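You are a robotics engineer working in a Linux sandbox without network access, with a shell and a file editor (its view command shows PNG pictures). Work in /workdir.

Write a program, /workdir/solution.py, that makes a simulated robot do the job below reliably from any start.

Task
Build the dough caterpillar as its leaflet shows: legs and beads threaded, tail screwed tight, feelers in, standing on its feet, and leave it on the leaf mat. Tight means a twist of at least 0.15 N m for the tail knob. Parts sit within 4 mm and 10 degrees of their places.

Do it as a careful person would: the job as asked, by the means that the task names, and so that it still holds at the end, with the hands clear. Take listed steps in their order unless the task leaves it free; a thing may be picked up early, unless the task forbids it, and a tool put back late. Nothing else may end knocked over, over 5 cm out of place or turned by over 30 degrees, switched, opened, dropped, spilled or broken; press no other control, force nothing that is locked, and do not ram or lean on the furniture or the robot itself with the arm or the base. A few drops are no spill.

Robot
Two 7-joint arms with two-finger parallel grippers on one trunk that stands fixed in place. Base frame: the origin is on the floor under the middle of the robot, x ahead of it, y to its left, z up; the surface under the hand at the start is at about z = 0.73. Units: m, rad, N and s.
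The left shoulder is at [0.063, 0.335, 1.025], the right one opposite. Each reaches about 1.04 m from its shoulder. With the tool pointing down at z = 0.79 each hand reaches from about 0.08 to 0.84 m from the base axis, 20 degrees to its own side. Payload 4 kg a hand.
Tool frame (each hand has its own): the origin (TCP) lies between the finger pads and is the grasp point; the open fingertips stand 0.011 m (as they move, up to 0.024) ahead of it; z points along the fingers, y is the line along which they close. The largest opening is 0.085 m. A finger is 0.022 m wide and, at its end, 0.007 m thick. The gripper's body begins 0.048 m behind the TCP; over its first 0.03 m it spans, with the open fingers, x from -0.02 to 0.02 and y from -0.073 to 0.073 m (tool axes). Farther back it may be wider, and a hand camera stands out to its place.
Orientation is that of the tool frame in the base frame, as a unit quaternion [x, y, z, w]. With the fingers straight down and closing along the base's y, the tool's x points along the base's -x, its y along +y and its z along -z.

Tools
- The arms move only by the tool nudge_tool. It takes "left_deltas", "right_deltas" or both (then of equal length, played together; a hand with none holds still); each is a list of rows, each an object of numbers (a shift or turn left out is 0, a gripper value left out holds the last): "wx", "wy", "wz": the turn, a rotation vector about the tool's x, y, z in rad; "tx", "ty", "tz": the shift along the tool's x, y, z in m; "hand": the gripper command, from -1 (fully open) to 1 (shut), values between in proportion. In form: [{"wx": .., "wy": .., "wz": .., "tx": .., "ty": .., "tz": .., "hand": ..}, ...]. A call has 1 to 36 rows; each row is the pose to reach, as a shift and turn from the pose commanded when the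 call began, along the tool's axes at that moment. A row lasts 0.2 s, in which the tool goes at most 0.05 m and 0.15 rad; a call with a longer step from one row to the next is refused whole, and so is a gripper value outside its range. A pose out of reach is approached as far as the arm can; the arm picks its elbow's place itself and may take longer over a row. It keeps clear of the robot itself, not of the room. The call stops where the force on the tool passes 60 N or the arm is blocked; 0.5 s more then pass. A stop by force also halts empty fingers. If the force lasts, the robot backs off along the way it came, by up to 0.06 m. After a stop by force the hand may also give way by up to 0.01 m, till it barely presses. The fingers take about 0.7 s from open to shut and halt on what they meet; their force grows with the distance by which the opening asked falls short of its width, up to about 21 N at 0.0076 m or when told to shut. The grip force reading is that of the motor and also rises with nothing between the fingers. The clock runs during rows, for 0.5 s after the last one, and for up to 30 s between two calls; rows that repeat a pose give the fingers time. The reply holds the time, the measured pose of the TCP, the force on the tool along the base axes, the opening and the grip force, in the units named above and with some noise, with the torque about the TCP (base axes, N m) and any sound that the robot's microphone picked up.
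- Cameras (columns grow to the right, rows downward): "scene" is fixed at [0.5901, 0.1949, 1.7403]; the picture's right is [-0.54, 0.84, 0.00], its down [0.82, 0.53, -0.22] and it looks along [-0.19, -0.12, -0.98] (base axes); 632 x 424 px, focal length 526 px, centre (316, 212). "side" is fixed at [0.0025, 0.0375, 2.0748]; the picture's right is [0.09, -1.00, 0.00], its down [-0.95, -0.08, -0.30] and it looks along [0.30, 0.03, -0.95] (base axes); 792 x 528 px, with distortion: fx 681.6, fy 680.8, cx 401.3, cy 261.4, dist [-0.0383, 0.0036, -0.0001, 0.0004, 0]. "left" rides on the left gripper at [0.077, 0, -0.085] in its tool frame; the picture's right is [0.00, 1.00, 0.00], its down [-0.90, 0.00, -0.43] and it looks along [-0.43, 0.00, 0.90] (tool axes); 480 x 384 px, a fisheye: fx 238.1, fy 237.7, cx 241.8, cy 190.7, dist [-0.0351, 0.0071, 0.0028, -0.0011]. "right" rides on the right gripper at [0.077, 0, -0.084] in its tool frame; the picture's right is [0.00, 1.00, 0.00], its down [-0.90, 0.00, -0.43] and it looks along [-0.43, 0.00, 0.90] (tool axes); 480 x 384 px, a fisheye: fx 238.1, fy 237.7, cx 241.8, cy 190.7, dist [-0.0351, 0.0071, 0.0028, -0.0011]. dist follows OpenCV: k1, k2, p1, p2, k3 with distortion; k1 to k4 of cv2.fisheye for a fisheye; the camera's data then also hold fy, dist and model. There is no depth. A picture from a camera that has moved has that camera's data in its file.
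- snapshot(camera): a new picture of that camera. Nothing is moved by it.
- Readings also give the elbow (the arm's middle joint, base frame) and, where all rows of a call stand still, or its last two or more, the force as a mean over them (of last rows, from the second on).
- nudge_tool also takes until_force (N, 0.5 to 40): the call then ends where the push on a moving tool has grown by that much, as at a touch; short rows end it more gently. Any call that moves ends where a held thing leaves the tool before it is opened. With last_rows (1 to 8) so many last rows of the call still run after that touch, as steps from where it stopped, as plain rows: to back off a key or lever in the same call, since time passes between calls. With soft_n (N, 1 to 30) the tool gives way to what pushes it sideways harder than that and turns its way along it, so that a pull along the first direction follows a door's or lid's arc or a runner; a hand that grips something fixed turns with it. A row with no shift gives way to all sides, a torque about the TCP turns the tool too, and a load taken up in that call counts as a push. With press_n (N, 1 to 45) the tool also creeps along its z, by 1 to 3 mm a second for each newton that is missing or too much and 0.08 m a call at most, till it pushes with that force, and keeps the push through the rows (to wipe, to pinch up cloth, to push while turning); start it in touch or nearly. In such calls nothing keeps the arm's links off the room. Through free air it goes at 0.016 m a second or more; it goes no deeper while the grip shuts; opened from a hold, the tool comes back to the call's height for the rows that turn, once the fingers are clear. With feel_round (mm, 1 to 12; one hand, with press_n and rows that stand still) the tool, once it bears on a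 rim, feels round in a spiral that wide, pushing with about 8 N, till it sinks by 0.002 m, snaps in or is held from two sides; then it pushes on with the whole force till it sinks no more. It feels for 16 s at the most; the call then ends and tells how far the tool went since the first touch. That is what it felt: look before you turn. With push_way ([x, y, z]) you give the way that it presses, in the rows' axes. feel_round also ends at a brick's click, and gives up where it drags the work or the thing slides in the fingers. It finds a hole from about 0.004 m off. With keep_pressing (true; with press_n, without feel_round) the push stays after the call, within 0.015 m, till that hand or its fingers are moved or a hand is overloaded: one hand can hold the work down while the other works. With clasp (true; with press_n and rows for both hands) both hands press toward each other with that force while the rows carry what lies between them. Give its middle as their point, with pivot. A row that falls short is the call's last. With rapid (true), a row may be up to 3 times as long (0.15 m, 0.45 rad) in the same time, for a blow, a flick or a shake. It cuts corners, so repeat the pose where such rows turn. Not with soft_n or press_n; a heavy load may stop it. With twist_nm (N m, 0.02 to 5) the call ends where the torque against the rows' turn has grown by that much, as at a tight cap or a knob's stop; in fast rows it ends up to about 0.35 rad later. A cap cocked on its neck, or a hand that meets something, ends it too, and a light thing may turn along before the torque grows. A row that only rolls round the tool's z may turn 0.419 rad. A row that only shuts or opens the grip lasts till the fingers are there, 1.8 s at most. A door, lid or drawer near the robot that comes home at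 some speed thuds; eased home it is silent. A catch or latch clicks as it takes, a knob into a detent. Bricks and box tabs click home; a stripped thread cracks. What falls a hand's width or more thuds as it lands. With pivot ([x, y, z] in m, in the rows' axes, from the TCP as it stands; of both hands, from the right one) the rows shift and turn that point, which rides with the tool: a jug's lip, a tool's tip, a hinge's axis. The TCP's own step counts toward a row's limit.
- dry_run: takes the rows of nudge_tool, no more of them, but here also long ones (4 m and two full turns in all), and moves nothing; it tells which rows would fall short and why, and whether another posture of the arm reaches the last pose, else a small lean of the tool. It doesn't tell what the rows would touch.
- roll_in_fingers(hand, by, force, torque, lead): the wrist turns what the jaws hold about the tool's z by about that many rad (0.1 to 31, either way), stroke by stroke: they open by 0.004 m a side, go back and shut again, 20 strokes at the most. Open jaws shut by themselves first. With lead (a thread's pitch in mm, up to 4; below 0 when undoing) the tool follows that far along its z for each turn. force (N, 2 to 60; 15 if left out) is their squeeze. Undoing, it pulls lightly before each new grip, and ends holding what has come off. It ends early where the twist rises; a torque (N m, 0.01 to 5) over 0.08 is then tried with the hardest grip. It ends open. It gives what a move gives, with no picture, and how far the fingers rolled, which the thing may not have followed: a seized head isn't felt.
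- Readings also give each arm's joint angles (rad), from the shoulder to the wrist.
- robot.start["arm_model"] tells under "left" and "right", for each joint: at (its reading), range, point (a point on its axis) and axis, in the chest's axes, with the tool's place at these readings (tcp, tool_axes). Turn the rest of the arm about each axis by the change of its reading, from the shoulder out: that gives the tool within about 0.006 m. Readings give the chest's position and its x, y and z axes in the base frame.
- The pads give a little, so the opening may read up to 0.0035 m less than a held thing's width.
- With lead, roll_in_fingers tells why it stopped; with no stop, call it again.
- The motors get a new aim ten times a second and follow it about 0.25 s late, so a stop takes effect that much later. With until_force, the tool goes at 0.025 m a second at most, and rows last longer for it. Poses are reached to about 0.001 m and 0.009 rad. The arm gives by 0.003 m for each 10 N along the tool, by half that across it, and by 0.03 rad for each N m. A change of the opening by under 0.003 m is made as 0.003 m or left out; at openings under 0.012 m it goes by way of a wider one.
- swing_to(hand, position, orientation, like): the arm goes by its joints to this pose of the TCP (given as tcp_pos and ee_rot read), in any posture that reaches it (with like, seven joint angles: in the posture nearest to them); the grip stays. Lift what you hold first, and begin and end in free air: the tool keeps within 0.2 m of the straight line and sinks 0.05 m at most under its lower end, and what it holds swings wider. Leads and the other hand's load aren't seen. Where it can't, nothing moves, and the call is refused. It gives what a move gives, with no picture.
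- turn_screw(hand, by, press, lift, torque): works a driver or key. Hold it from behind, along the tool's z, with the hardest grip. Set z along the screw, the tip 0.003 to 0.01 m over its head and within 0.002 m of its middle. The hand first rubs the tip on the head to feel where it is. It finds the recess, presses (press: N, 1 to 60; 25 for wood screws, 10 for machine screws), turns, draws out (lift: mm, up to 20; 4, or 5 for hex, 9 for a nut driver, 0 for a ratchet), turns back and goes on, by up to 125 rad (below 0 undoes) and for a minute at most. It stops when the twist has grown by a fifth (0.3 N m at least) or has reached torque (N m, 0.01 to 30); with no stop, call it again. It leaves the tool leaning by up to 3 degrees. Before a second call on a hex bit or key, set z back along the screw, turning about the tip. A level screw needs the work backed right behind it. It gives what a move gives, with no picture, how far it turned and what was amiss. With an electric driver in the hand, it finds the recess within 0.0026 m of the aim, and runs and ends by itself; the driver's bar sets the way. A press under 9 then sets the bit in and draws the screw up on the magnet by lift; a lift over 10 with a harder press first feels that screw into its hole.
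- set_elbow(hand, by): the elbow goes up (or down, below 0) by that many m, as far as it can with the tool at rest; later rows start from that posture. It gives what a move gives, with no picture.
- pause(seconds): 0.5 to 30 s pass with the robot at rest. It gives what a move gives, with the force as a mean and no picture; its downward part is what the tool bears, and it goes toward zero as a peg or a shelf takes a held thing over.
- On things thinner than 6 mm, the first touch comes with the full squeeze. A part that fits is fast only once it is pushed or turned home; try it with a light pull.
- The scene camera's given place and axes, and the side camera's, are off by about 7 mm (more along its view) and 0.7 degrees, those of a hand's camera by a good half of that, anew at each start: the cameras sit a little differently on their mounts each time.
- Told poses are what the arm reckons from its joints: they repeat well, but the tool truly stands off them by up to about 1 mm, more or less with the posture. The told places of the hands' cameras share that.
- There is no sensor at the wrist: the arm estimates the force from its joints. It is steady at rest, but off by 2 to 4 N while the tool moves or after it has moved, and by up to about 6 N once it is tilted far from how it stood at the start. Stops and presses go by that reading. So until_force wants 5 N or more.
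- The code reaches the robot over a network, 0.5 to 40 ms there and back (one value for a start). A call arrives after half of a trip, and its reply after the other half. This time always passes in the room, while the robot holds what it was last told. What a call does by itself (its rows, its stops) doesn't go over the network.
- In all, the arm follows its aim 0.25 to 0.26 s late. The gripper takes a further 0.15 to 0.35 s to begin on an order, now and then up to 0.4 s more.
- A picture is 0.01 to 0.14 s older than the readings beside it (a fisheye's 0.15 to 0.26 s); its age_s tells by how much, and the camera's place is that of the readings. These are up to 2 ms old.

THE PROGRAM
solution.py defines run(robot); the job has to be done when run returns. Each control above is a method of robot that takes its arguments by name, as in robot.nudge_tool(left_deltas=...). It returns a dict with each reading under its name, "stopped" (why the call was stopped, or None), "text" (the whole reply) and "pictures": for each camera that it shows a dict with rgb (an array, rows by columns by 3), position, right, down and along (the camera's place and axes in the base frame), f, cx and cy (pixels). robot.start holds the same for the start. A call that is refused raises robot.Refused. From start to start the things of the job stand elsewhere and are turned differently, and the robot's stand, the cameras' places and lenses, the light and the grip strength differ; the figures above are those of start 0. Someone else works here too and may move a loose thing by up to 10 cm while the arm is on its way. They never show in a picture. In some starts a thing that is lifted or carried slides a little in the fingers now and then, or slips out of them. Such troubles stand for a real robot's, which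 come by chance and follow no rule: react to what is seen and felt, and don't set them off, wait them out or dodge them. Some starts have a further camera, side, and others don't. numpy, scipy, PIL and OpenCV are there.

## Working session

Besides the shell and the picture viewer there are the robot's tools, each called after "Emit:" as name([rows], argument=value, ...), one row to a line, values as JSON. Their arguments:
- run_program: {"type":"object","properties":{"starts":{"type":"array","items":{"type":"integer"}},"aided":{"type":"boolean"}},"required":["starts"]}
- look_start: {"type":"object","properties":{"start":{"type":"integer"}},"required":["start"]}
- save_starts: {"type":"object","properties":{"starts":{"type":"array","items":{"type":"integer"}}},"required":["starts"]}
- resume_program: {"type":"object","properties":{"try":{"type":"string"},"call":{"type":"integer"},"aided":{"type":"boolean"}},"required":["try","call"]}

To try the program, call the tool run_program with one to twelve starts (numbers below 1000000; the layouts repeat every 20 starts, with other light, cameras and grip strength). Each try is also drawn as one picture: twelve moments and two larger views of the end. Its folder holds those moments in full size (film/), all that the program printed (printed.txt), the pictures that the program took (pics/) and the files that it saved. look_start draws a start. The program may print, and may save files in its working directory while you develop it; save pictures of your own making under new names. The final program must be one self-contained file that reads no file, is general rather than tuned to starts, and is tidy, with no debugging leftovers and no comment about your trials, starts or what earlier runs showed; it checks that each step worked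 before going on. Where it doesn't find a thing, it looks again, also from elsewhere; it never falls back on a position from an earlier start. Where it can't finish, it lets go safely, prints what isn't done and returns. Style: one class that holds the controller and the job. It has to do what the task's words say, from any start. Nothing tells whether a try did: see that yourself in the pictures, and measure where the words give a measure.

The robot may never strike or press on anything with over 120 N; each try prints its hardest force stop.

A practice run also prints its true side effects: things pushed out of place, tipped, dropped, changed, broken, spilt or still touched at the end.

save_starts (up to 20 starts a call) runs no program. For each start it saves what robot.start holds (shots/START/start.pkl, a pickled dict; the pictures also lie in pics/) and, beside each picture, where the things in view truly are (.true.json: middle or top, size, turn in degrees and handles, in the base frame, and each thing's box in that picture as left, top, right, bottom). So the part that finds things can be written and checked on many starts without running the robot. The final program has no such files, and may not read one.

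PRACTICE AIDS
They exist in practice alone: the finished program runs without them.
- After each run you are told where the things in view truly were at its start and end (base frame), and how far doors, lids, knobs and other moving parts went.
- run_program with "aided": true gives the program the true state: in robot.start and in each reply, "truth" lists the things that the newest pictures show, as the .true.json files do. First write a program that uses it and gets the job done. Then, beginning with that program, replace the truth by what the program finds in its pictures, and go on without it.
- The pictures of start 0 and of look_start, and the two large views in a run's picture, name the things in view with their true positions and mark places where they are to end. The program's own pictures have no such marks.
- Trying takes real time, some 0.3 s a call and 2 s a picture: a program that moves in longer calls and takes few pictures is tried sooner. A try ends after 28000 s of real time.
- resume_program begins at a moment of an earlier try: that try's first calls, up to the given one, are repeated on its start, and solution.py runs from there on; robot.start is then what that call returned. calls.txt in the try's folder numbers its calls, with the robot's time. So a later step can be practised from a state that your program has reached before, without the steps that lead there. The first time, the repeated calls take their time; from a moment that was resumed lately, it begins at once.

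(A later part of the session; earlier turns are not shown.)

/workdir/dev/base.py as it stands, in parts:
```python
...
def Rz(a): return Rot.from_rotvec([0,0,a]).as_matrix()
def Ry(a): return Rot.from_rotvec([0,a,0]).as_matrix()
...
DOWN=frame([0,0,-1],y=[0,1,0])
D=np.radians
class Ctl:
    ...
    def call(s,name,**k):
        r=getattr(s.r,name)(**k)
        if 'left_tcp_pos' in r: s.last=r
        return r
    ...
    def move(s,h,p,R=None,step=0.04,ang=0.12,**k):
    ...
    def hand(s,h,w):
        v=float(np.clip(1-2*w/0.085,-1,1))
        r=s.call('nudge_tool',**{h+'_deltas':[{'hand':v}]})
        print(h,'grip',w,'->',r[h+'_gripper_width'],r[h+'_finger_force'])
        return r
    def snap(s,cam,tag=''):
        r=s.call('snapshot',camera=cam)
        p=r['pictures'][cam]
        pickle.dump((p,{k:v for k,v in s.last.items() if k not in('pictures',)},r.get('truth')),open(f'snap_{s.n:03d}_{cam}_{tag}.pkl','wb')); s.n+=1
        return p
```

```bash
cd /workdir; ls runs/002_start0 runs/002_start0/*/; head -c 5000 runs/002_start0/printed.txt; cat runs/002_start0/calls.txt | head -20 | cut -c1-200
```

```text
runs/002_start0:
calls.txt
film
film.png
pics
printed.txt
snap_000_right_.pkl
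snap_001_right_.pkl
snap_002_right_.pkl
snap_003_right_.pkl
snap_004_right_.pkl
snap_005_right_.pkl
snap_006_right_.pkl
snap_007_right_.pkl
snap_008_right_.pkl
snap_009_right_.pkl
snap_010_right_.pkl
snap_011_right_.pkl
snap_012_right_.pkl
snap_013_left_.pkl
snap_014_left_.pkl
solution.py

runs/002_start0/film/:
00_0s.png
01_5s.png
02_5s.png
03_10s.png
04_15s.png
05_22s.png
06_22s.png
07_28s.png
08_34s.png
09_41s.png
10_41s.png
11_46s.png

runs/002_start0/pics/:
000_left.json
000_left.png
000_right.json
000_right.png
000_scene.json
000_scene.png
000_side.json
000_side.png
004_right.json
004_right.png
007_right.json
007_right.png
009_right.json
009_right.png
011_right.json
011_right.png
014_right.json
014_right.png
016_right.json
016_right.png
021_right.json
021_right.png
026_right.json
026_right.png
028_right.json
028_right.png
030_right.json
030_right.png
034_right.json
034_right.png
036_right.json
036_right.png
041_right.json
041_right.png
045_right.json
045_right.png
047_left.json
047_left.png
049_left.json
049_left.png
['Refused', '__class__', '__delattr__', '__dict__', '__dir__', '__doc__', '__eq__', '__firstlineno__', '__format__', '__ge__', '__getattr__', '__getattribute__', '__getstate__', '__gt__', '__hash__', '__init__', '__init_subclass__', '__le__', '__lt__', '__module__', '__ne__', '__new__', '__reduce__', '__reduce_ex__', '__repr__', '__setattr__', '__sizeof__', '__static_attributes__', '__str__', '__subclasshook__', '__weakref__', '_answer', '_n', 'start']
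right to [ 0.4  -0.1   1.08] err [-0.6 -0.5  0.1] [0.   0.   0.11] J [0.6, 0.236, 0.01, 1.477, -0.002, 1.429, 2.553] F [0.4, 0.8, -1.2]
t: 1.3
left_tcp_pos: [0.4802, 0.4033, 1.0417]
left_ee_rot: [0.0, 1.0, 0.0, 0.001]
left_contact_force: [-0.2, -0.4, -0.4]
left_wrist_torque: [0.14, 0.01, 0.02]
left_gripper_width: 0.0853
left_finger_force: 0.0
left_joint angles: [0.536, 0.405, 1.047, 1.55, -0.354, 1.391, -2.602]
left_elbow: [0.211, 0.25, 1.409]
right_tcp_pos: [0.3994, -0.1005, 1.0801]
right_ee_rot: [-0.001, 1.0, 0.0, 0.0]
right_contact_force: [0.4, 0.8, -1.2]
right_wrist_torque: [-0.26, 0.0, -0.07]
right_gripper_width: 0.0853
right_finger_force: 0.0
right_joint angles: [0.6, 0.236, 0.01, 1.477, -0.002, 1.429, 2.553]
right_elbow: [0.1441, -0.2791, 1.4341]
right joints allow a turn about the tool's z of: [6.283, -0.524]
chest position: [-0.0001, -0.0, 1.0247]
chest axes: [[1.0, -0.0001, 0.0], [0.0001, 1.0, 0.0], [0.0, 0.0, 1.0]]
dict_keys(['stopped', 'text', 't', 'left_tcp_pos', 'left_ee_rot', 'left_contact_force', 'left_wrist_torque', 'left_gripper_width', 'left_finger_force', 'left_joint angles', 'left_elbow', 'right_tcp_pos', 'right_ee_rot', 'right_contact_force', 'right_wrist_torque', 'right_gripper_width', 'right_finger_force', 'right_joint angles', 'right_elbow', "right joints allow a turn about the tool's z of", 'chest position', 'chest axes', 'truth', 'pictures']) dict_keys([])
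left to [0.48 0.4  1.08] err [0.6 0.  0.8] [ 0.11 -0.23  0.  ] J [0.546, 0.379, 1.058, 1.45, -0.33, 1.499, -2.639] F [1.2, 0.1, -1.1]
right to [ 0.62 -0.09  1.08] err [ 0.4 -0.6  0.6] [-0.04  0.01  0.11] J [0.703, 0.33, 0.168, 1.585, 0.482, 0.677, 2.288] F [1.8, -0.2, -1.3]
taken
dict_keys(['stopped', 'text', 'taken', 'truth', 'pictures'])
right to [ 0.72 -0.05  1.  ] err [ 0.5 -0.3  0.5] [ 0.15 -0.24 -0.07] J [0.639, 0.639, 0.169, 1.347, 0.435, 0.586, 2.311] F [0.9, -0.6, -0.9]
right to [0.72 0.08 1.04] err [ 0.2  0.1 -0.8] [-0.18  0.38 -0.19] J [0.777, 0.815, 0.131, 0.871, 0.421, 0.955, 2.271] F [2.6, -0.5, 0.0]
right to [0.72 0.19 1.  ] err [ 0.3 -0.3  0.6] [ 0.18 -0.35  0.19] J [0.862, 1.127, 0.127, 0.342, 0.412, 1.199, 2.25] F [1.1, -0.8, -0.9]
right to [0.72 0.19 0.97] err [-1.4 -1.2 25.9] [  0.44 -26.47   0.27] J [0.829, 1.246, 0.127, 0.045, 0.326, 1.398, 2.347] F [2.0, -1.3, -0.9]
right to [0.69 0.19 0.89] err [24.9 -2.8 96.3] [  0.69 -24.66   0.06] J [0.82, 1.251, 0.159, 0.04, 0.267, 1.414, 2.354] F [2.3, -0.7, -0.1]
right to [0.72 0.19 1.05] err [ -5.5  -3.3 -63.2] [  0.69 -24.55   0.06] J [0.822, 1.239, 0.157, 0.066, 0.267, 1.401, 2.351] F [2.3, -0.8, -0.7]
right to [ 0.72 -0.13  1.05] err [ 0.1  0.  -0.7] [0.09 0.24 0.24] J [0.304, 0.916, -0.052, 0.421, 0.094, 1.642, 2.827] F [0.3, 0.5, -1.1]
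right to [ 0.69 -0.13  0.89] err [ 0.8 -0.1  0.4] [0.08 0.24 0.35] J [0.312, 0.85, -0.038, 1.07, 0.094, 1.061, 2.772] F [0.3, 0.6, -0.1]
right to [ 0.69 -0.13  1.08] err [-0.8  0.4  0.6] [-0.32 -0.1  -0.26] J [0.319, 0.805, -0.061, 0.548, 0.112, 1.625, 2.794] F [1.2, 0.0, -1.4]
right to [ 0.4  -0.2   1.08] err [ 0.5  0.4 -1.1] [ 0.46 -0.23 -0.23] J [0.251, 0.131, -0.124, 1.614, 0.012, 1.393, 2.761] F [-0.2, 0.1, -0.2]
right to [ 0.36  -0.226  0.8  ] err [-0.6 -0.8  0.4] [-0.23  0.11  0.23] J [0.276, 0.48, -0.07, 2.257, 0.087, 0.41, 2.728] F [0.5, 1.4, 1.0]
right to [ 0.36  -0.226  0.77 ] err [-0.2 -0.2 -0.5] [-0.23  0.   -0.23] J [0.291, 0.569, -0.054, 2.276, 0.106, 0.3, 2.7] F [0.9, 1.3, -0.4]
right to [ 0.4   -0.119  0.82 ] err [0.  0.1 0.6] [0.23 0.23 0.11] J [0.48, 0.546, -0.094, 1.974, 0.075, 0.625, 2.522] F [1.0, 1.6, 0.6]
right to [ 0.4   -0.119  0.87 ] err [-0.9 -0.9 -0.6] [-0.11 -0.34  0.11] J [0.469, 0.447, -0.115, 1.93, 0.077, 0.764, 2.515] F [1.0, 2.0, -0.9]
right to [ 0.47  -0.005  0.87 ] err [0.2 0.4 1.8] [ 0.11  0.11 -0.11] J [0.611, 0.675, -0.093, 1.48, 0.066, 0.99, 2.421] F [0.5, 0.8, -0.2]
right to [ 0.47  -0.005  0.8  ] err [ 0.3 -0.1 -1.1] [0.11 0.23 0.  ] J [0.607, 0.784, -0.098, 1.546, 0.091, 0.819, 2.402] F [-0.1, 1.1, 0.6]
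right to [ 0.42  -0.005  0.87 ] err [-0.2  0.  -0.1] [-0.34 -0.23  0.  ] J [0.675, 0.602, -0.093, 1.632, 0.073, 0.911, 2.344] F [1.0, 0.8, -0.1]
right to [ 0.42  -0.005  1.04 ] err [ 0.  -0.9  0.8] [ 0.23 -0.11  0.  ] J [0.66, 0.433, -0.11, 1.325, 0.045, 1.384, 2.374] F [0.9, 1.1, -1.8]
right to [ 0.52  -0.005  1.04 ] err [-0.7  1.1 -0.7] [0.11 0.   0.  ] J [0.567, 0.639, -0.101, 0.981, 0.059, 1.524, 2.491] F [0.1, 0.9, -1.2]
right to [ 0.52 -0.2   1.04] err [0.7 0.  0. ] [0.11 0.11 0.  ] J [0.225, 0.421, -0.073, 1.344, 0.028, 1.379, 2.841 1.3 s nudge_tool
2 2.0 s nudge_tool
3 3.9 s nudge_tool
4 3.9 s snapshot
5 5.2 s nudge_tool
6 5.2 s snapshot
7 6.7 s nudge_tool
8 6.7 s snapshot
9 8.3 s nudge_tool
10 8.3 s snapshot
11 10.4 s nudge_tool
12 10.4 s snapshot
13 12.0 s nudge_tool
14 12.0 s snapshot
15 12.8 s nudge_tool
16 15.4 s nudge_tool
17 17.1 s nudge_tool
18 17.1 s snapshot
19 18.8 s nudge_tool
20 21.7 s nudge_tool
```

```bash
cd /workdir; cat > dev/mont.py <<'E'
import sys
from PIL import Image, ImageDraw
def mont(files,out,cols=2,scale=1.0,crop=None):
    ims=[Image.open(f).convert('RGB') for f in files]
    if crop: ims=[i.crop(crop) for i in ims]
    ims=[i.resize((int(i.width*scale),int(i.height*scale)),Image.LANCZOS) for i in ims]
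    W=max(i.width for i in ims);H=max(i.height for i in ims)
    rows=(len(ims)+cols-1)//cols
    m=Image.new('RGB',(W*cols,H*rows))
    for k,i in enumerate(ims):
        ImageDraw.Draw(i).text((3,3),files[k].split('/')[-1],fill=(255,255,0))
        m.paste(i,((k%cols)*W,(k//cols)*H))
    m.save(out)
if __name__=='__main__':
    out,cols,scale=sys.argv[1],int(sys.argv[2]),float(sys.argv[3])
    fs=sys.argv[4:]; crop=None
    if ',' in fs[0]: crop=tuple(map(int,fs[0].split(','))); fs=fs[1:]
    mont(fs,out,cols,scale,crop)
E
P=runs/002_start0/pics; python3 dev/mont.py v/a.png 2 1.7 $P/007_right.png $P/009_right.png $P/011_right.png $P/021_right.png
python3 dev/mont.py v/b.png 3 1.2 $P/026_right.png $P/028_right.png $P/030_right.png $P/034_right.png $P/036_right.png $P/041_right.png $P/045_right.png $P/047_left.png $P/049_left.png
```

```text
(no output)
```

View /workdir/v/a.png

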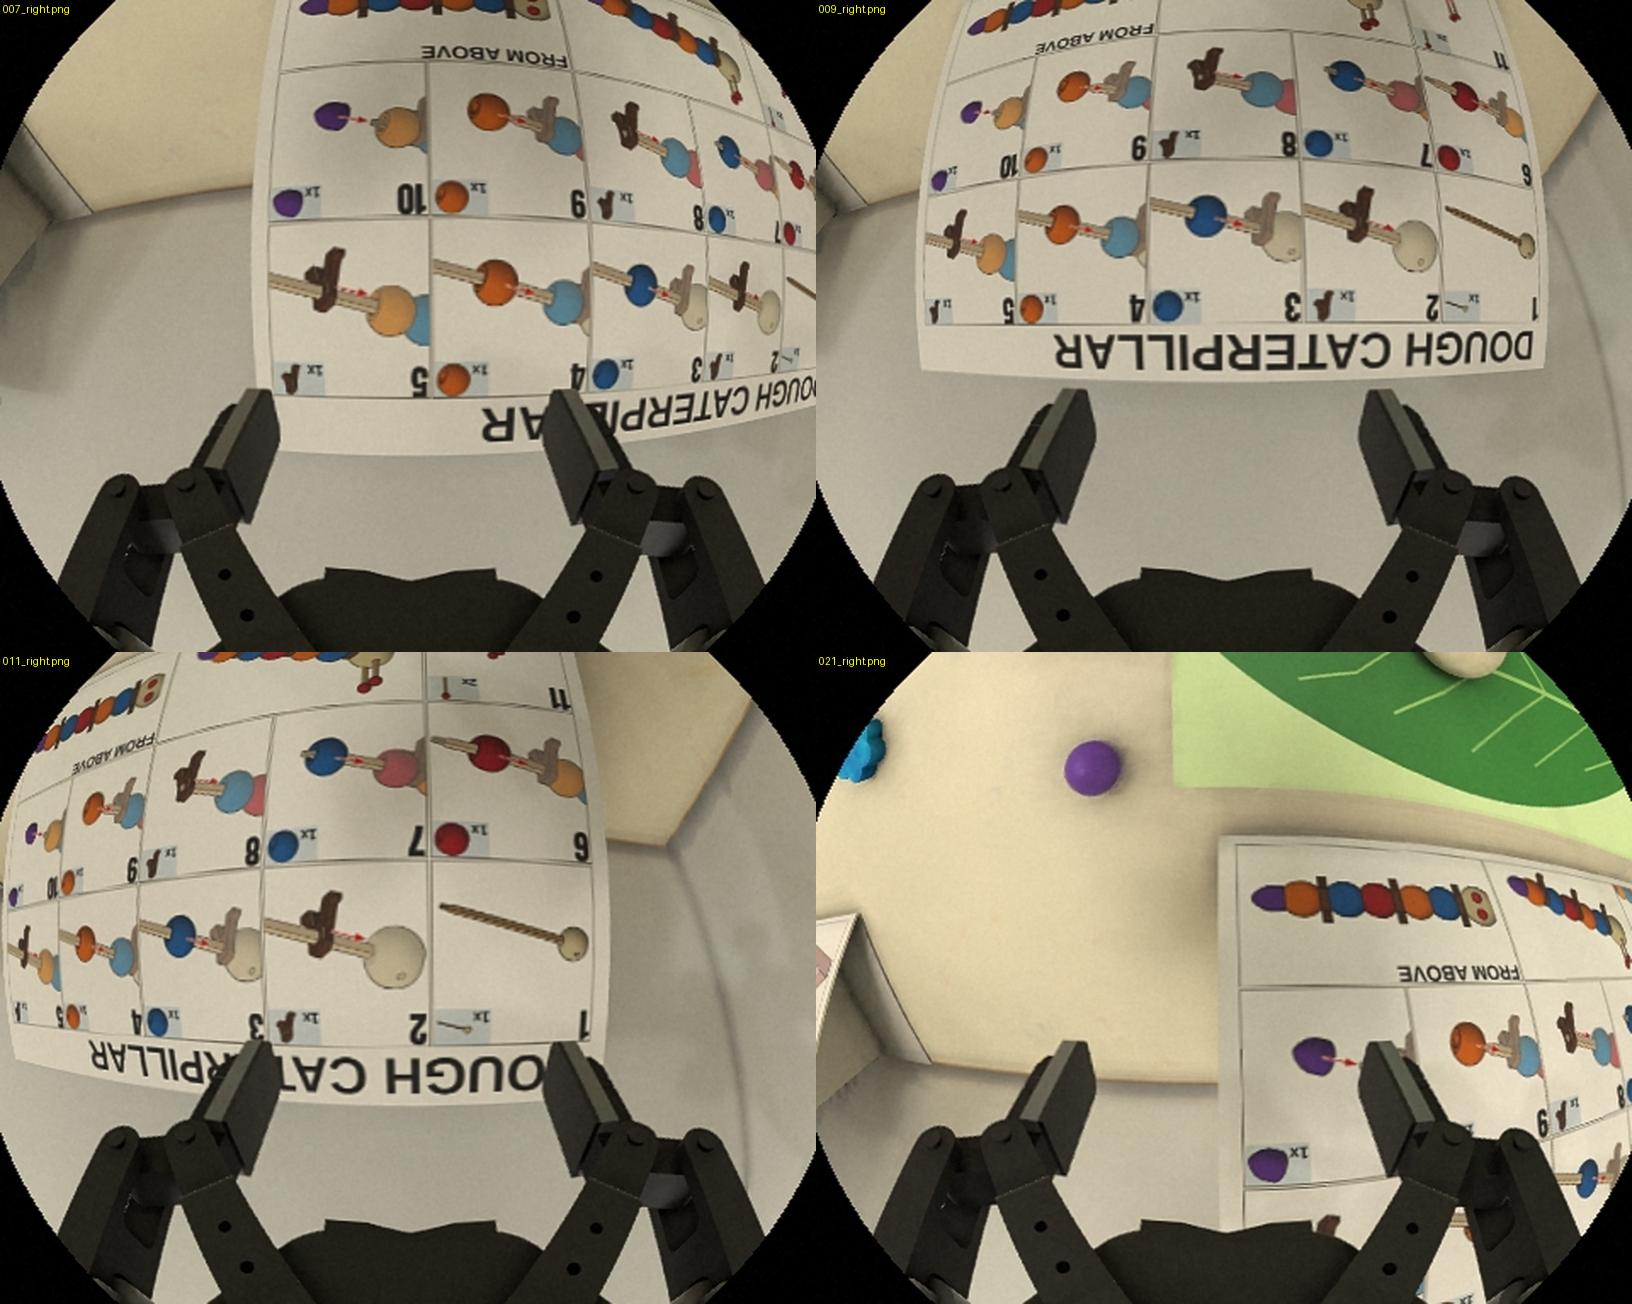

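View /workdir/v/b.png

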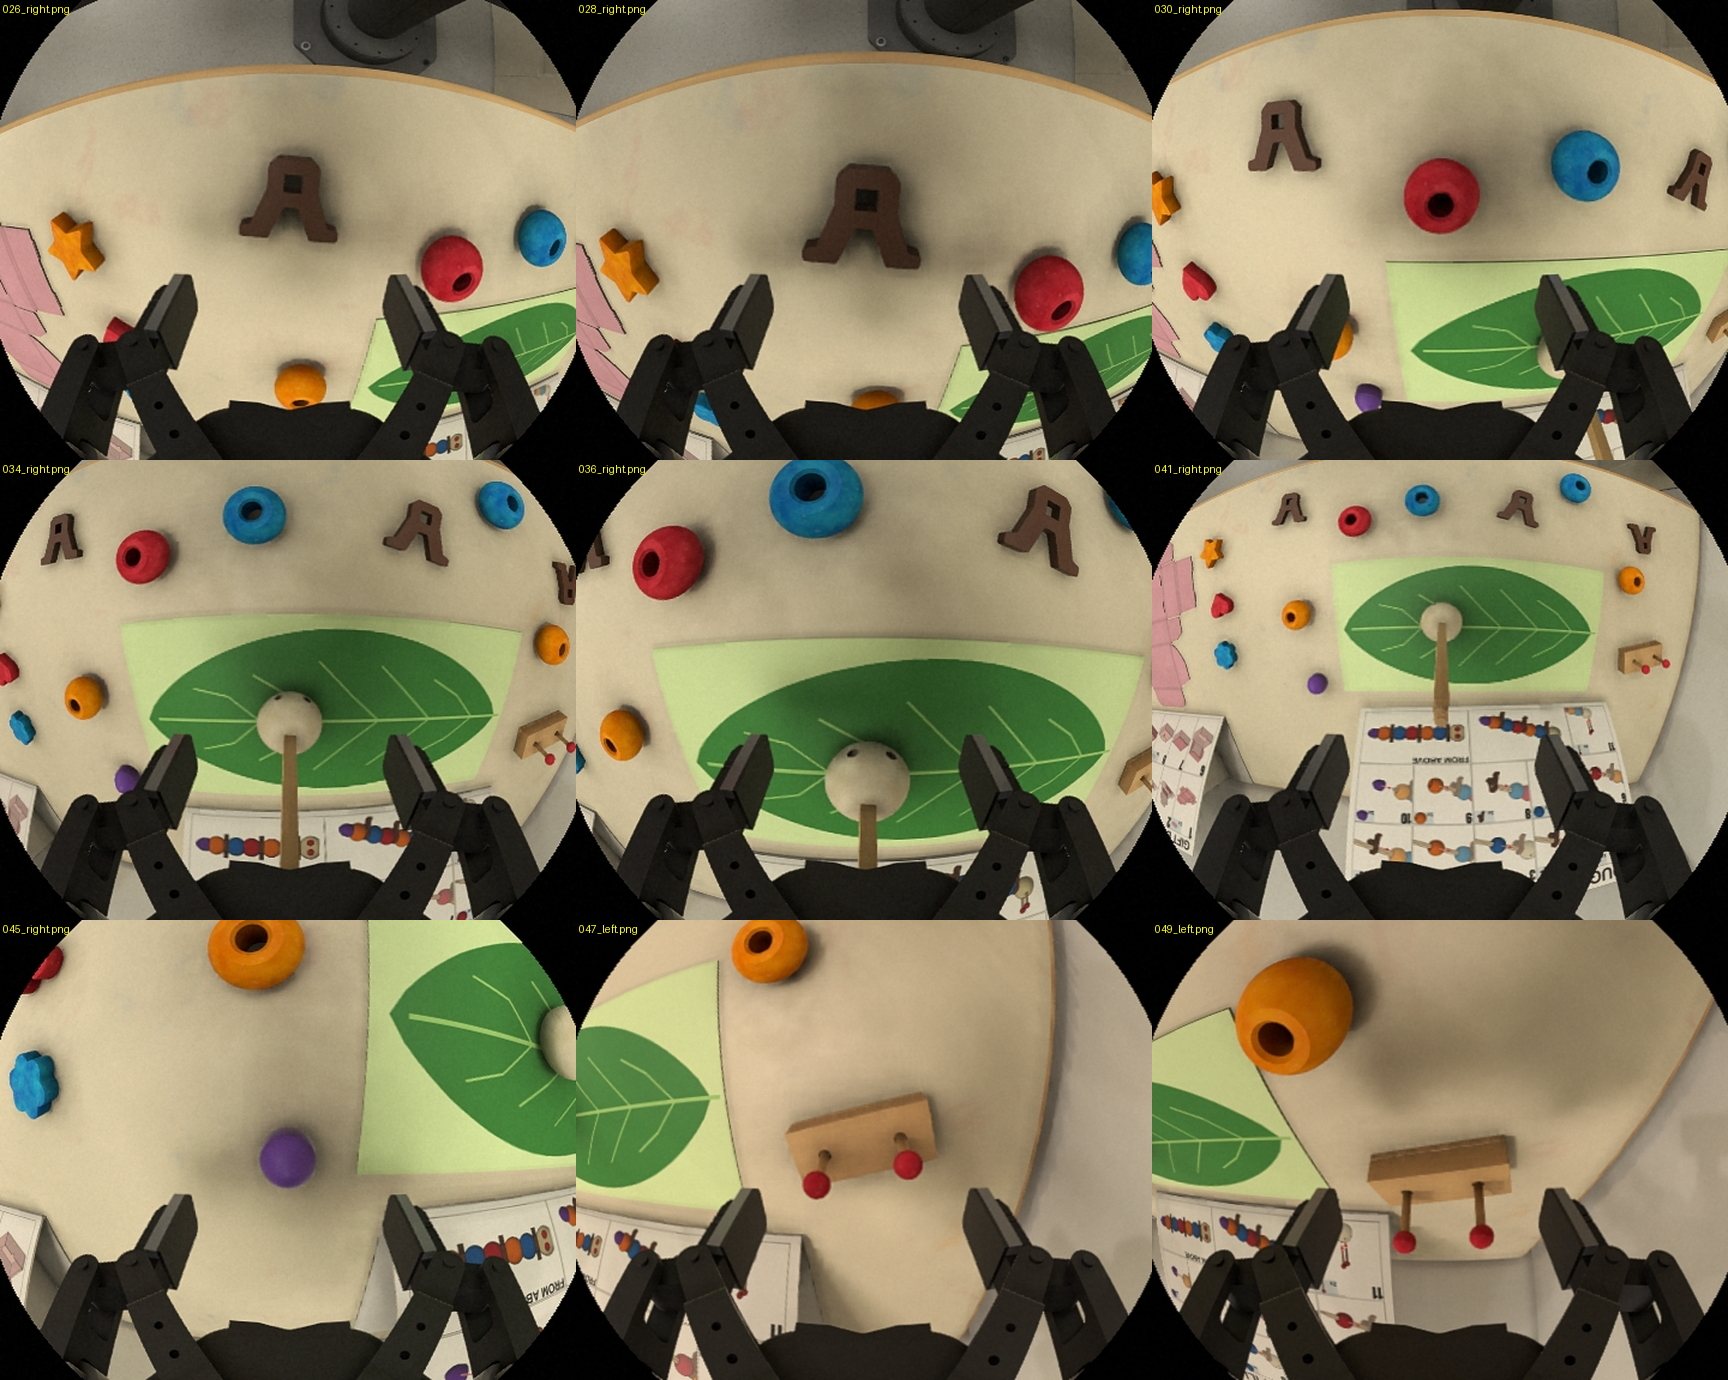

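```bash
cd /workdir; cat >> dev/base.py <<'E'
CAM_P=np.array([0.077,0,-0.0845]); CAM_A=np.array([-0.4325,0,0.9016])
def tilt(head,t,top=False):
    """tool heading `head` (deg), tilted t deg from vertical; camera under unless top"""
    R=Rz(D(head))@Ry(-D(t))@DOWN
    return R@Rz(np.pi) if top else R
def look(target,dist,R,dx=0):
    a=Ry(D(dx))@CAM_A
    return np.array(target)-R@(CAM_P+a*dist),R
E
cat > dev/ex2.py <<'E'
def run(robot):
    c=Ctl(robot)
    tip=[0.524,-0.005,0.985]
    c.move('right',[0.40,-0.1,1.08],DOWN)
    c.move('left',[0.40,0.30,1.08],DOWN)
    c.move('right',*look(tip,0.10,tilt(30,64)))
    c.move('right',*look(tip,0.05,tilt(30,64)));c.snap('right','tip')
    c.move('right',*look(tip,0.035,tilt(30,64)));c.snap('right','tip')
    c.move('right',*look(tip,0.05,tilt(84,64)));c.snap('right','tip')
    c.move('right',*look(tip,0.05,tilt(60,20)));c.snap('right','tip')
    c.move('right',[0.45,-0.1,1.10],tilt(60,20))
    # other gripper from the side
    c.move('right',*look([0.40,0.30,1.15],0.25,tilt(90,64)));c.snap('right','grip')
    c.move('left',[0.40,0.30,1.08],tilt(-90,0));c.snap('right','grip')
    c.hand('left',0.026);c.snap('right','grip')
    c.move('left',[0.40,0.30,1.08],tilt(0,0));c.snap('right','grip')
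    c.hand('left',0.085)
    c.move('right',[0.40,-0.15,1.05],tilt(0,20))
    # knob
    kn=[0.619,-0.203,0.747]
    c.move('right',[0.62,-0.25,0.9],tilt(-60,30))
    c.move('right',[0.62,-0.25,0.9],tilt(0,30))
    c.move('right',*look(kn,0.08,tilt(20,10),20));c.snap('right','knob')
    c.move('right',[0.62,-0.25,0.9],tilt(0,0))
    c.move('right',[0.40,-0.15,0.9],tilt(0,0))
    # head
    hd=[0.524,-0.005,0.757]
    c.move('right',[0.48,-0.005,0.85],tilt(0,25))
    c.move('right',[0.505,-0.005,0.785],tilt(0,25));c.snap('right','head')
    c.move('right',[0.42,-0.005,0.85],tilt(0,25))
    c.move('right',[0.379,-0.119,0.85],tilt(0,0))
    c.move('right',[0.379+0.077,-0.119,0.755],tilt(0,0));c.snap('right','bead')
    c.move('right',[0.379+0.077,-0.119,0.85],tilt(0,0))
    c.move('right',[0.337+0.077,-0.226,0.85],tilt(0,0))
    c.move('right',[0.337+0.077,-0.226,0.755],tilt(0,0));c.snap('right','leg')
    c.move('right',[0.337+0.077,-0.226,0.85],tilt(0,0))
    c.move('right',[0.379,-0.119,0.85],tilt(0,25))
    c.move('right',[0.379,-0.119,0.775],tilt(0,30));c.snap('right','bead')
    c.move('right',[0.379,-0.119,0.85],tilt(0,25))
    c.move('left',[0.565,0.338,0.9],tilt(14,35))
    c.move('left',[0.575,0.34,0.815],tilt(14,45));c.snap('left','feel')
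    c.move('left',[0.565,0.338,0.95],tilt(14,35))
    c.move('left',[0.66,0.22,0.95],tilt(0,30))
    c.move('left',[0.725,0.21,0.87],tilt(0,20));c.snap('left','leaf')
    c.move('left',[0.725,0.11,0.87],tilt(0,20));c.snap('left','leaf')
    c.move('left',[0.66,0.22,0.95],tilt(0,30))
    for i in range(8):
        r=c.call('nudge_tool',right_deltas=[{'tx':0.0005}]); print(r['right_tcp_pos'],r['right_ee_rot'])
    for i in range(6):
        r=c.call('nudge_tool',right_deltas=[{'tx':0.0}]); print(r['right_tcp_pos'],r['right_ee_rot'])
    for i in range(8):
        r=c.call('nudge_tool',right_deltas=[{'tx':0.005*(-1)**i}]); print(r['right_tcp_pos'],r['right_ee_rot'])
E
cat dev/base.py dev/ex2.py > solution.py
```

```text
(no output)
```

Emit:
run_program(starts=[0], aided=true)

```text
start 0: the program ran to its end; ended at 85 s after 76 calls; force stops 0; side effects: none; picture: runs/003_start0/film.png
truly, at the start (base frame, m): leaf mat top [0.535, 0.04, 0.732], turned -90.0 degrees; caterpillar head middle [0.524, -0.005, 0.864], turned -6.0 degrees; leg piece middle [0.357, 0.102, 0.735], turned -11.0 degrees; dough bead middle [0.356, -0.029, 0.748], turned 95.0 degrees; dough bead middle [0.44, 0.284, 0.748], turned 97.0 degrees; leg piece middle [0.337, -0.226, 0.735], turned -5.0 degrees; dough bead middle [0.379, -0.119, 0.748], turned 86.0 degrees; dough bead middle [0.315, 0.179, 0.748], turned 64.0 degrees; leg piece middle [0.366, 0.314, 0.735], turned -172.0 degrees; dough bead middle [0.504, -0.218, 0.748], turned 91.0 degrees; feeler middle [0.559, 0.361, 0.765], turned 104.0 degrees; feeler middle [0.571, 0.314, 0.765], turned 104.0 degrees; tail knob middle [0.619, -0.203, 0.747], turned -69.0 degrees; feeler block middle [0.565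, 0.338, 0.741], turned -76.0 degrees; door lever middle [0.088, 0.522, 1.021], turned to -0.0 degrees (shut 0.0, open 40.0); dough caterpillar leaflet middle [0.756, 0.077, 0.863], turned -89.0 degrees
truly, at the end (base frame, m): leaf mat top [0.535, 0.04, 0.732], turned -90.0 degrees; caterpillar head middle [0.524, -0.005, 0.864], turned -6.0 degrees; leg piece middle [0.357, 0.102, 0.735], turned -11.0 degrees; dough bead middle [0.356, -0.029, 0.748], turned 95.0 degrees; dough bead middle [0.44, 0.284, 0.748], turned 97.0 degrees; leg piece middle [0.337, -0.226, 0.735], turned -5.0 degrees; dough bead middle [0.379, -0.119, 0.748], turned 86.0 degrees; dough bead middle [0.315, 0.179, 0.748], turned 64.0 degrees; leg piece middle [0.366, 0.314, 0.735], turned -172.0 degrees; dough bead middle [0.504, -0.218, 0.748], turned 91.0 degrees; feeler middle [0.559, 0.361, 0.765], turned 104.0 degrees; feeler middle [0.571, 0.314, 0.765], turned 104.0 degrees; tail knob middle [0.619, -0.203, 0.747], turned -69.0 degrees; dough caterpillar leaflet middle [0.766, 0.082, 0.863], turned -88.0 degrees; feeler block middle [0.565, 0.338, 0.741], turned -76.0 degrees; dough star middle [0.373, -0.395, 0.739], turned -105.0 degrees
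truly, parts that move: door lever turns from 0 (shut) to 40 (open) degrees: -0 at the start, -0 to -0 on the way, -0 at the end
2.361, 2.258, -0.215, 0.122] F [1.2, -0.3, 0.3]
right to [ 0.379 -0.119  0.775] err [ 0.3  0.3 -0.9] [ 0.03  0.09 -0.11] J [1.023, 0.663, 0.159, 2.454, 2.323, 0.429, -0.093] F [0.3, -0.1, -0.2]
right to [ 0.379 -0.119  0.85 ] err [ 0.2 -0.1  0.4] [0.09 0.18 0.14] J [1.588, 0.527, 1.025, 2.367, 2.213, -0.211, 0.18] F [2.0, 1.2, -1.2]
left to [0.565 0.338 0.9  ] err [ 0.2  0.5 -1.1] [0.13 0.19 0.02] J [0.515, 0.421, 0.539, 2.175, -1.072, 0.03, -2.402] F [1.3, -0.1, -1.8]
left to [0.575 0.34  0.815] err [-0.4 -1.8  0.8] [-0.11 -0.29 -0.13] J [-0.035, 0.721, -0.234, 2.33, -0.562, -0.764, -2.883] F [1.7, 1.0, -2.2]
left to [0.565 0.338 0.95 ] err [0.7 1.  0.2] [-0.04  0.42  0.09] J [0.969, 0.469, 1.185, 2.112, -1.011, 0.37, -2.475] F [0.3, 1.2, -2.6]
left to [0.66 0.22 0.95] err [ 0.3 -1.2 -0.5] [-0.03 -0.13  0.11] J [0.904, 0.689, 1.084, 1.703, -0.944, 0.686, -2.604] F [0.9, 0.5, -1.6]
left to [0.725 0.21  0.87 ] err [-1.4  0.2  0. ] [ 0.13 -0.04 -0.09] J [0.684, 0.958, 0.983, 1.337, -0.939, 0.929, -2.74] F [-0.1, -0.3, 0.2]
left to [0.725 0.11  0.87 ] err [0.6 0.9 0.2] [ 0.23 -0.17  0.04] J [0.812, 1.026, 1.014, 1.196, -0.894, 0.988, -2.985] F [-0.9, -1.0, -1.3]
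left to [0.66 0.22 0.95] err [ 0.7 -0.5  0.1] [-0.33  0.2  -0.09] J [0.892, 0.684, 1.072, 1.7, -0.937, 0.689, -2.602] F [0.6, 1.1, -2.5]
[0.3792, -0.1193, 0.8501] [-0.002, 0.976, 0.0, 0.216]
[0.3792, -0.1193, 0.8501] [-0.002, 0.976, 0.0, 0.216]
[0.3774, -0.1188, 0.8488] [-0.002, 0.976, 0.0, 0.216]
[0.3775, -0.1188, 0.8489] [-0.002, 0.976, 0.0, 0.216]
[0.3769, -0.1195, 0.8491] [-0.002, 0.976, 0.0, 0.216]
[0.3771, -0.1195, 0.8491] [-0.002, 0.976, 0.0, 0.216]
[0.3763, -0.1189, 0.8489] [-0.002, 0.976, 0.0, 0.216]
[0.3753, -0.1192, 0.848] [-0.001, 0.976, 0.0, 0.216]
[0.3754, -0.119, 0.8481] [-0.002, 0.976, 0.0, 0.216]
[0.3754, -0.1191, 0.8481] [-0.002, 0.976, 0.0, 0.216]
[0.3754, -0.1191, 0.8481] [-0.002, 0.976, 0.0, 0.216]
[0.3754, -0.1191, 0.8481] [-0.002, 0.976, 0.0, 0.216]
[0.3754, -0.1191, 0.8481] [-0.002, 0.976, 0.0, 0.216]
[0.3754, -0.1191, 0.8481] [-0.002, 0.976, 0.0, 0.216]
[0.3711, -0.1188, 0.8466] [-0.002, 0.976, 0.0, 0.216]
[0.3754, -0.1192, 0.8482] [-0.002, 0.976, 0.0, 0.216]
[0.3713, -0.1189, 0.8467] [-0.002, 0.976, 0.0, 0.216]
[0.3762, -0.1197, 0.8482] [-0.002, 0.976, 0.0, 0.216]
[0.3707, -0.1187, 0.8464] [-0.002, 0.976, 0.0, 0.216]
[0.3758, -0.1194, 0.8485] [-0.002, 0.976, 0.0, 0.216]
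[0.3713, -0.119, 0.8459] [-0.002, 0.976, 0.0, 0.216]
[0.3755, -0.1197, 0.8484] [-0.002, 0.976, 0.0, 0.216]
```

```bash
cd /workdir; grep -n -B1 -A1 stopped runs/003_start0/printed.txt; P=runs/003_start0/pics; F=$(ls $P/*.png | grep -v 000_); echo $F; python3 dev/mont.py v/a.png 4 1 $F
```

```text
runs/003_start0/pics/006_right.png runs/003_start0/pics/008_right.png runs/003_start0/pics/010_right.png runs/003_start0/pics/013_right.png runs/003_start0/pics/016_right.png runs/003_start0/pics/019_right.png runs/003_start0/pics/021_right.png runs/003_start0/pics/023_right.png runs/003_start0/pics/031_right.png runs/003_start0/pics/037_right.png runs/003_start0/pics/042_right.png runs/003_start0/pics/047_right.png runs/003_start0/pics/052_right.png runs/003_start0/pics/057_left.png runs/003_start0/pics/062_left.png runs/003_start0/pics/064_left.png
```

View /workdir/v/a.png

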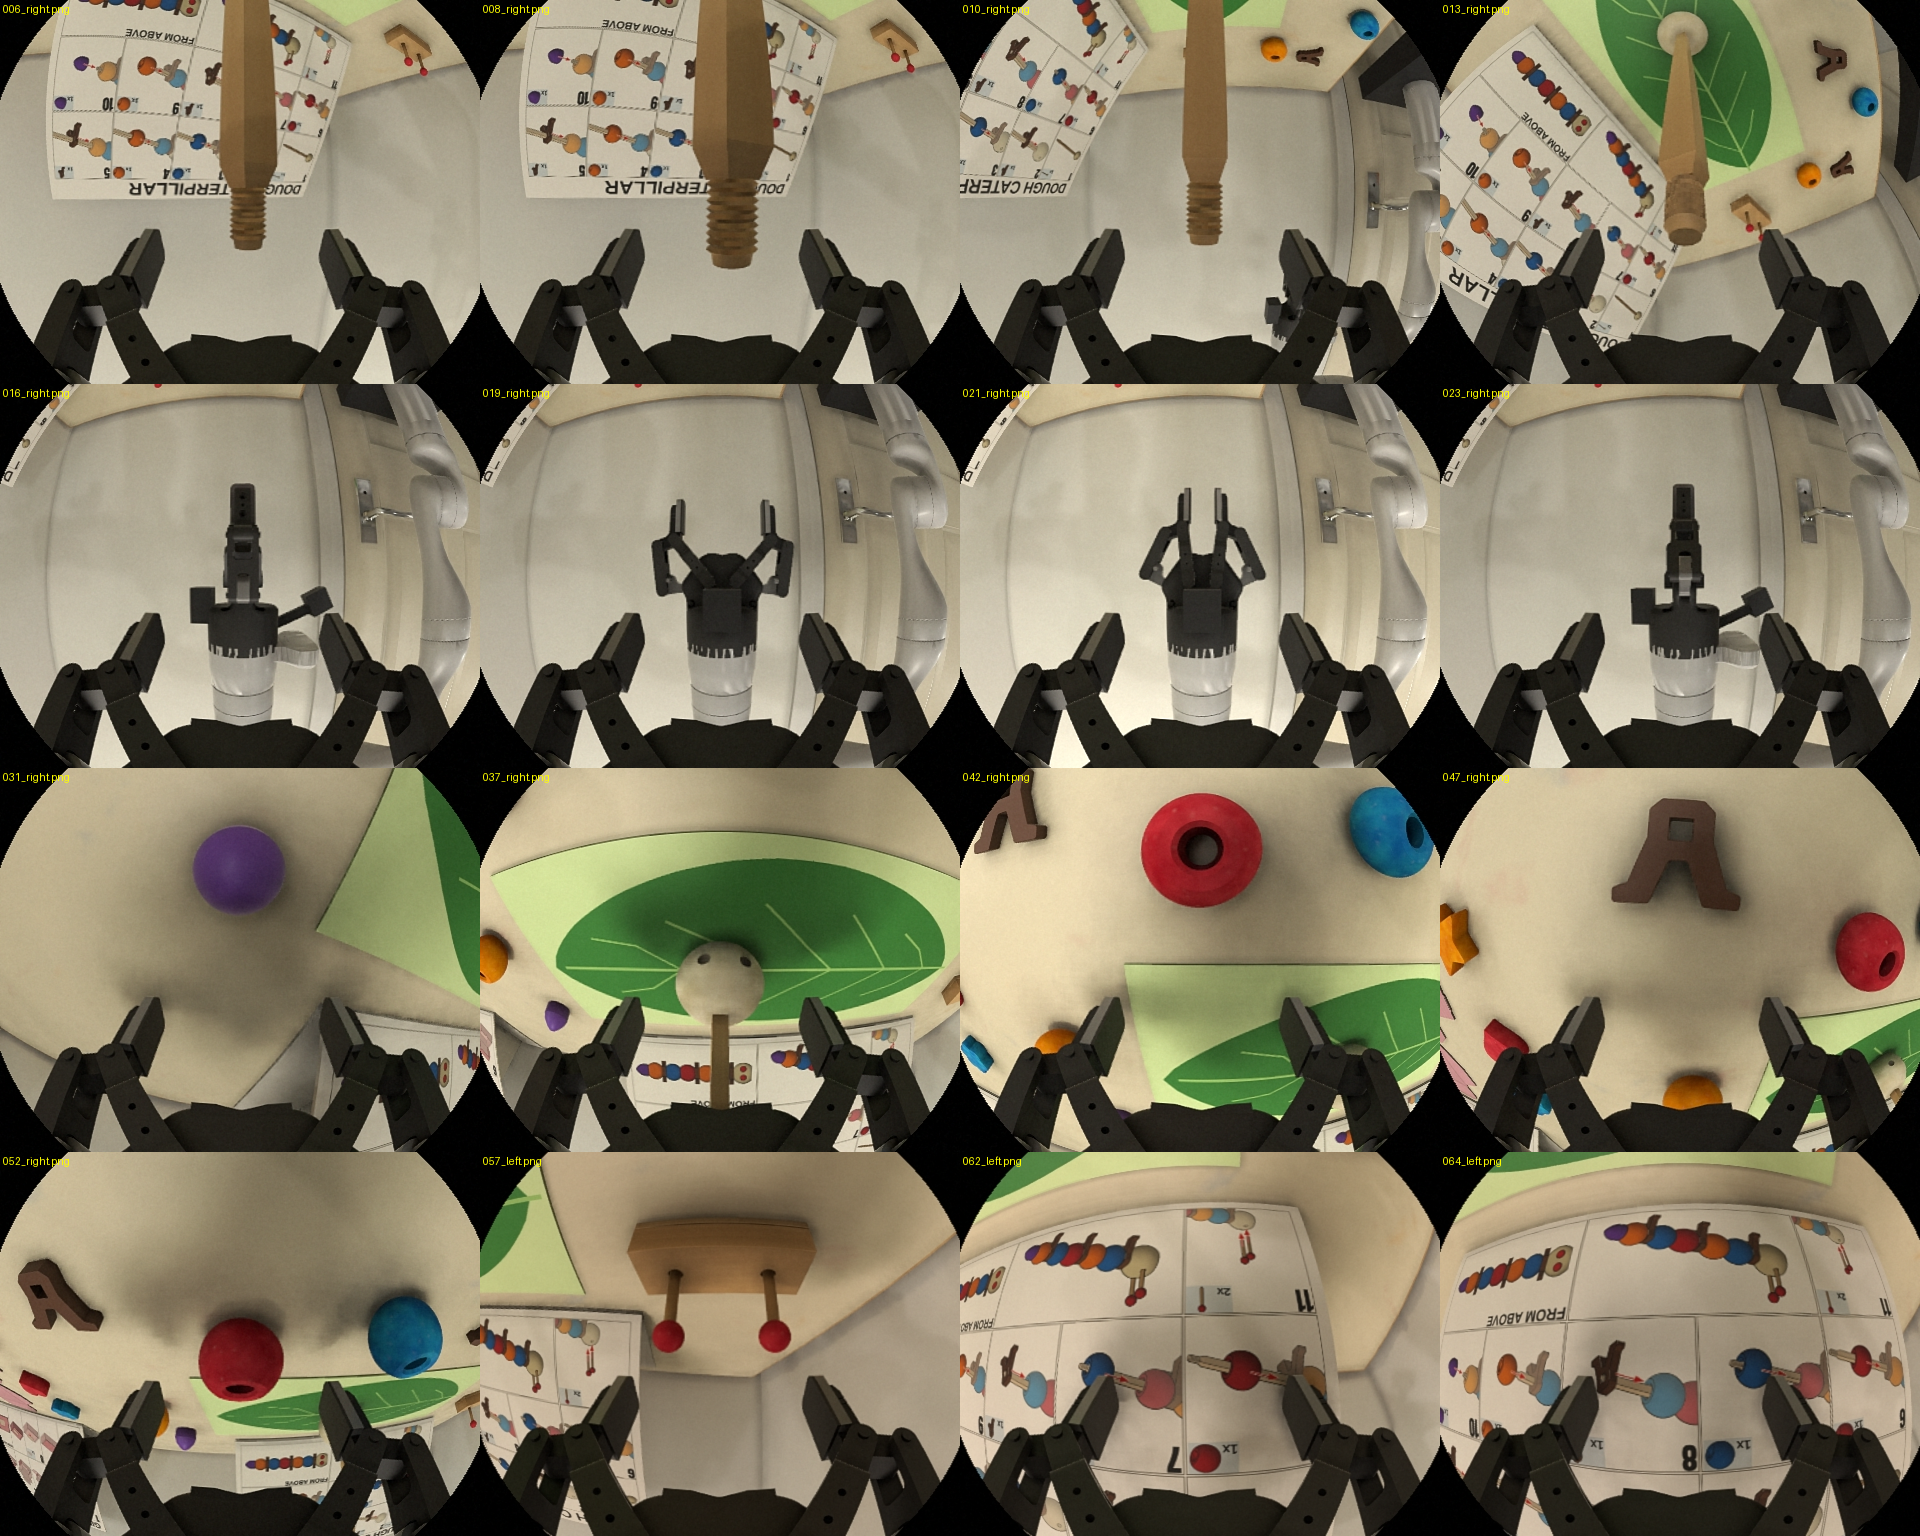

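```bash
cd /workdir; cat > dev/cam.py <<'E'
import numpy as np, cv2, json, glob, pickle
from scipy.spatial.transform import Rotation as Rot
from scipy.optimize import least_squares
class Cam:
    def __init__(s,p,corr=np.zeros(6)):
        s.p=p; s.rgb=p.get('rgb')
        R=np.stack([p['right'],p['down'],p['along']],1).astype(float)
        u,_,vt=np.linalg.svd(R); s.R0=u@vt; s.t0=np.array(p['position'],float)
        s.f=np.array([p['f'],p.get('fy',p['f'])]); s.c=np.array([p['cx'],p['cy']]); s.k=np.array(p['dist'])
        s.set(corr)
    def set(s,corr):
        s.R=s.R0@Rot.from_rotvec(corr[3:]).as_matrix(); s.t=s.t0+s.R0@corr[:3]; return s
    def projc(s,q):
        r=np.hypot(q[...,0],q[...,1]); th=np.arctan2(r,q[...,2]); t2=th*th; k=s.k
        d=th*(1+t2*(k[0]+t2*(k[1]+t2*(k[2]+t2*k[3]))))
        return q[...,:2]*(d/np.maximum(r,1e-12))[...,None]*s.f+s.c
    def proj(s,P): return s.projc((np.asarray(P,float)-s.t)@s.R)
    def rayc(s,px):
        m=(np.asarray(px,float)-s.c)/s.f; d=np.linalg.norm(m,axis=-1); th=d.copy(); k=s.k
        for _ in range(8):
            t2=th*th; th=d/(1+t2*(k[0]+t2*(k[1]+t2*(k[2]+t2*k[3]))))
        return np.concatenate([m*(np.sin(th)/np.maximum(d,1e-12))[...,None],np.cos(th)[...,None]],-1)
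    def ray(s,px): return s.rayc(px)@s.R.T
    def onz(s,px,z):
        d=s.ray(px); return s.t+d*((z-s.t[2])/d[...,2])[...,None]
def load(f):
    p=json.load(open(f.replace('.png','.json'))); p['rgb']=cv2.imread(f)[...,::-1].copy(); return p
E
cat > dev/ba.py <<'E'
import sys; sys.path.insert(0,'dev')
from cam import *
fs=[f for r in ('002','003') for f in sorted(glob.glob(f'runs/{r}_start0/pics/*_right.png'))]
cams=[Cam(load(f)) for f in fs]
sift=cv2.SIFT_create(contrastThreshold=0.02)
feat=[]
for c in cams:
    g=cv2.cvtColor(c.rgb,cv2.COLOR_RGB2GRAY)
    m=np.zeros_like(g); cv2.circle(m,(242,191),245,255,-1); m[222:,:175]=0; m[222:,308:]=0; m[325:]=0
    kp,d=sift.detectAndCompute(g,m); feat.append((np.array([k.pt for k in kp])-0.25,d))
M=[]
bf=cv2.BFMatcher()
def epi(ci,cj,a,b):
    ra,rb=ci.ray(a),cj.ray(b); B=cj.t-ci.t
    n=np.cross(ra,rb); e=n@B
    return e/np.sqrt(np.sum(np.cross(B,ra)**2,1)+np.sum(np.cross(B,rb)**2,1))*238
for i in range(len(cams)):
    for j in range(i):
        if feat[i][1] is None or feat[j][1] is None or np.linalg.norm(cams[i].t-cams[j].t)<0.03: continue
        mm=[a for a,b in bf.knnMatch(feat[i][1],feat[j][1],2) if a.distance<0.7*b.distance]
        if len(mm)<8: continue
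        a=feat[i][0][[m.queryIdx for m in mm]]; b=feat[j][0][[m.trainIdx for m in mm]]
        ok=abs(epi(cams[i],cams[j],a,b))<8
        if ok.sum()>=8: M.append((i,j,a[ok],b[ok]))
print(len(M),sum(len(m[2]) for m in M))
def res(x):
    for c in cams: c.set(x[:6]); c.c=np.array([c.p['cx'],c.p['cy']])+x[6:8]
    return np.concatenate([epi(cams[i],cams[j],a,b) for i,j,a,b in M])
for off in (0,-0.5):
  r=least_squares(lambda x:res(np.r_[x,off,off]),np.zeros(6),loss='cauchy',f_scale=0.4,x_scale=0.001)
  print(off,np.round(r.x[:3]*1000,2),np.round(np.degrees(r.x[3:]),3),np.median(abs(r.fun)),r.cost)
r=least_squares(res,np.zeros(8),loss='cauchy',f_scale=0.4,x_scale=[.001]*6+[1,1])
print(np.round(r.x[:3]*1000,2),np.round(np.degrees(r.x[3:6]),3),r.x[6:],np.median(abs(r.fun)),r.cost)
E
python3 dev/ba.py
```

```text
81 3147
0 [-2.32 -0.29 -2.34] [-0.355  0.117 -0.198] 0.6146392338346528 386.21583160217074
-0.5 [-2.29 -0.39 -2.31] [-0.241 -0.01  -0.204] 0.61634433037277 386.19685739160536
[-2.29 -0.4  -2.32] [-0.268  0.135 -0.2  ] [ 0.07612047 -0.38691108] 0.615927680132718 386.10007799805584
```

```bash
cd /workdir; cat > dev/ortho.py <<'E'
import sys; sys.path.insert(0,'dev')
from cam import *
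C0=np.r_[-0.00232,-0.0003,-0.00234,np.radians([-0.355,0.117,-0.198])]
def ortho(c,o,ex,ey,half,res=0.0001,grid=0.005):
    n=int(2*half/res); u=(np.arange(n)-n/2)*res
    P=np.array(o)+u[None,:,None]*np.array(ex)+u[:,None,None]*np.array(ey)
    q=c.proj(P).astype(np.float32)
    im=cv2.remap(c.rgb,q[...,0],q[...,1],cv2.INTER_CUBIC)
    im=(255*(im/255.)**0.7).astype(np.uint8)
    o2=im.copy()
    for k in range(-int(half/grid),int(half/grid)+1):
        a=int(n/2+k*grid/res); col=(0,0,255) if k==0 else (255,255,255)
        cv2.line(o2,(a,0),(a,n),col,1); cv2.line(o2,(0,a),(n,a),col,1)
    return cv2.addWeighted(im,0.65,o2,0.35,0)
if __name__=='__main__':
    P='runs/003_start0/pics/'
    a=np.radians(-5); ex=np.array([np.cos(a),np.sin(a),0]); ey=np.array([-np.sin(a),np.cos(a),0])
    i1=ortho(Cam(load(P+'047_right.png'),C0),[0.337,-0.226,0.74],ey,ex,0.035)
    i2=ortho(Cam(load(P+'042_right.png'),C0),[0.379,-0.119,0.766],ey,ex,0.035)
    a=np.radians(84); ey=np.array([-np.sin(a),np.cos(a),0])
    i3=ortho(Cam(load(P+'010_right.png'),C0),[0.524,-0.005,0.985],ey,[0,0,-1],0.0175,0.00005)
    i4=ortho(Cam(load(P+'037_right.png'),C0),[0.524,-0.005,0.757],[0,1,0],[0,0,-1],0.035)
    c=Cam(load(P+'057_left.png')); a=np.radians(14); ey=np.array([-np.sin(a),np.cos(a),0])
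    i5=ortho(c,[0.565,0.338,0.765],ey,[0,0,-1],0.035)
    c=Cam(load(P+'023_right.png'),C0)
    i6=ortho(c,[0.40,0.30,1.08+0.10],[-1,0,0],[0,0,-1],0.14,0.0004,0.02)
    cv2.imwrite('v/a.png',np.vstack([np.hstack([i1,i2,i3]),np.hstack([i4,i5,i6])])[...,::-1])
E
python3 dev/ortho.py
```

```text
(no output)
```

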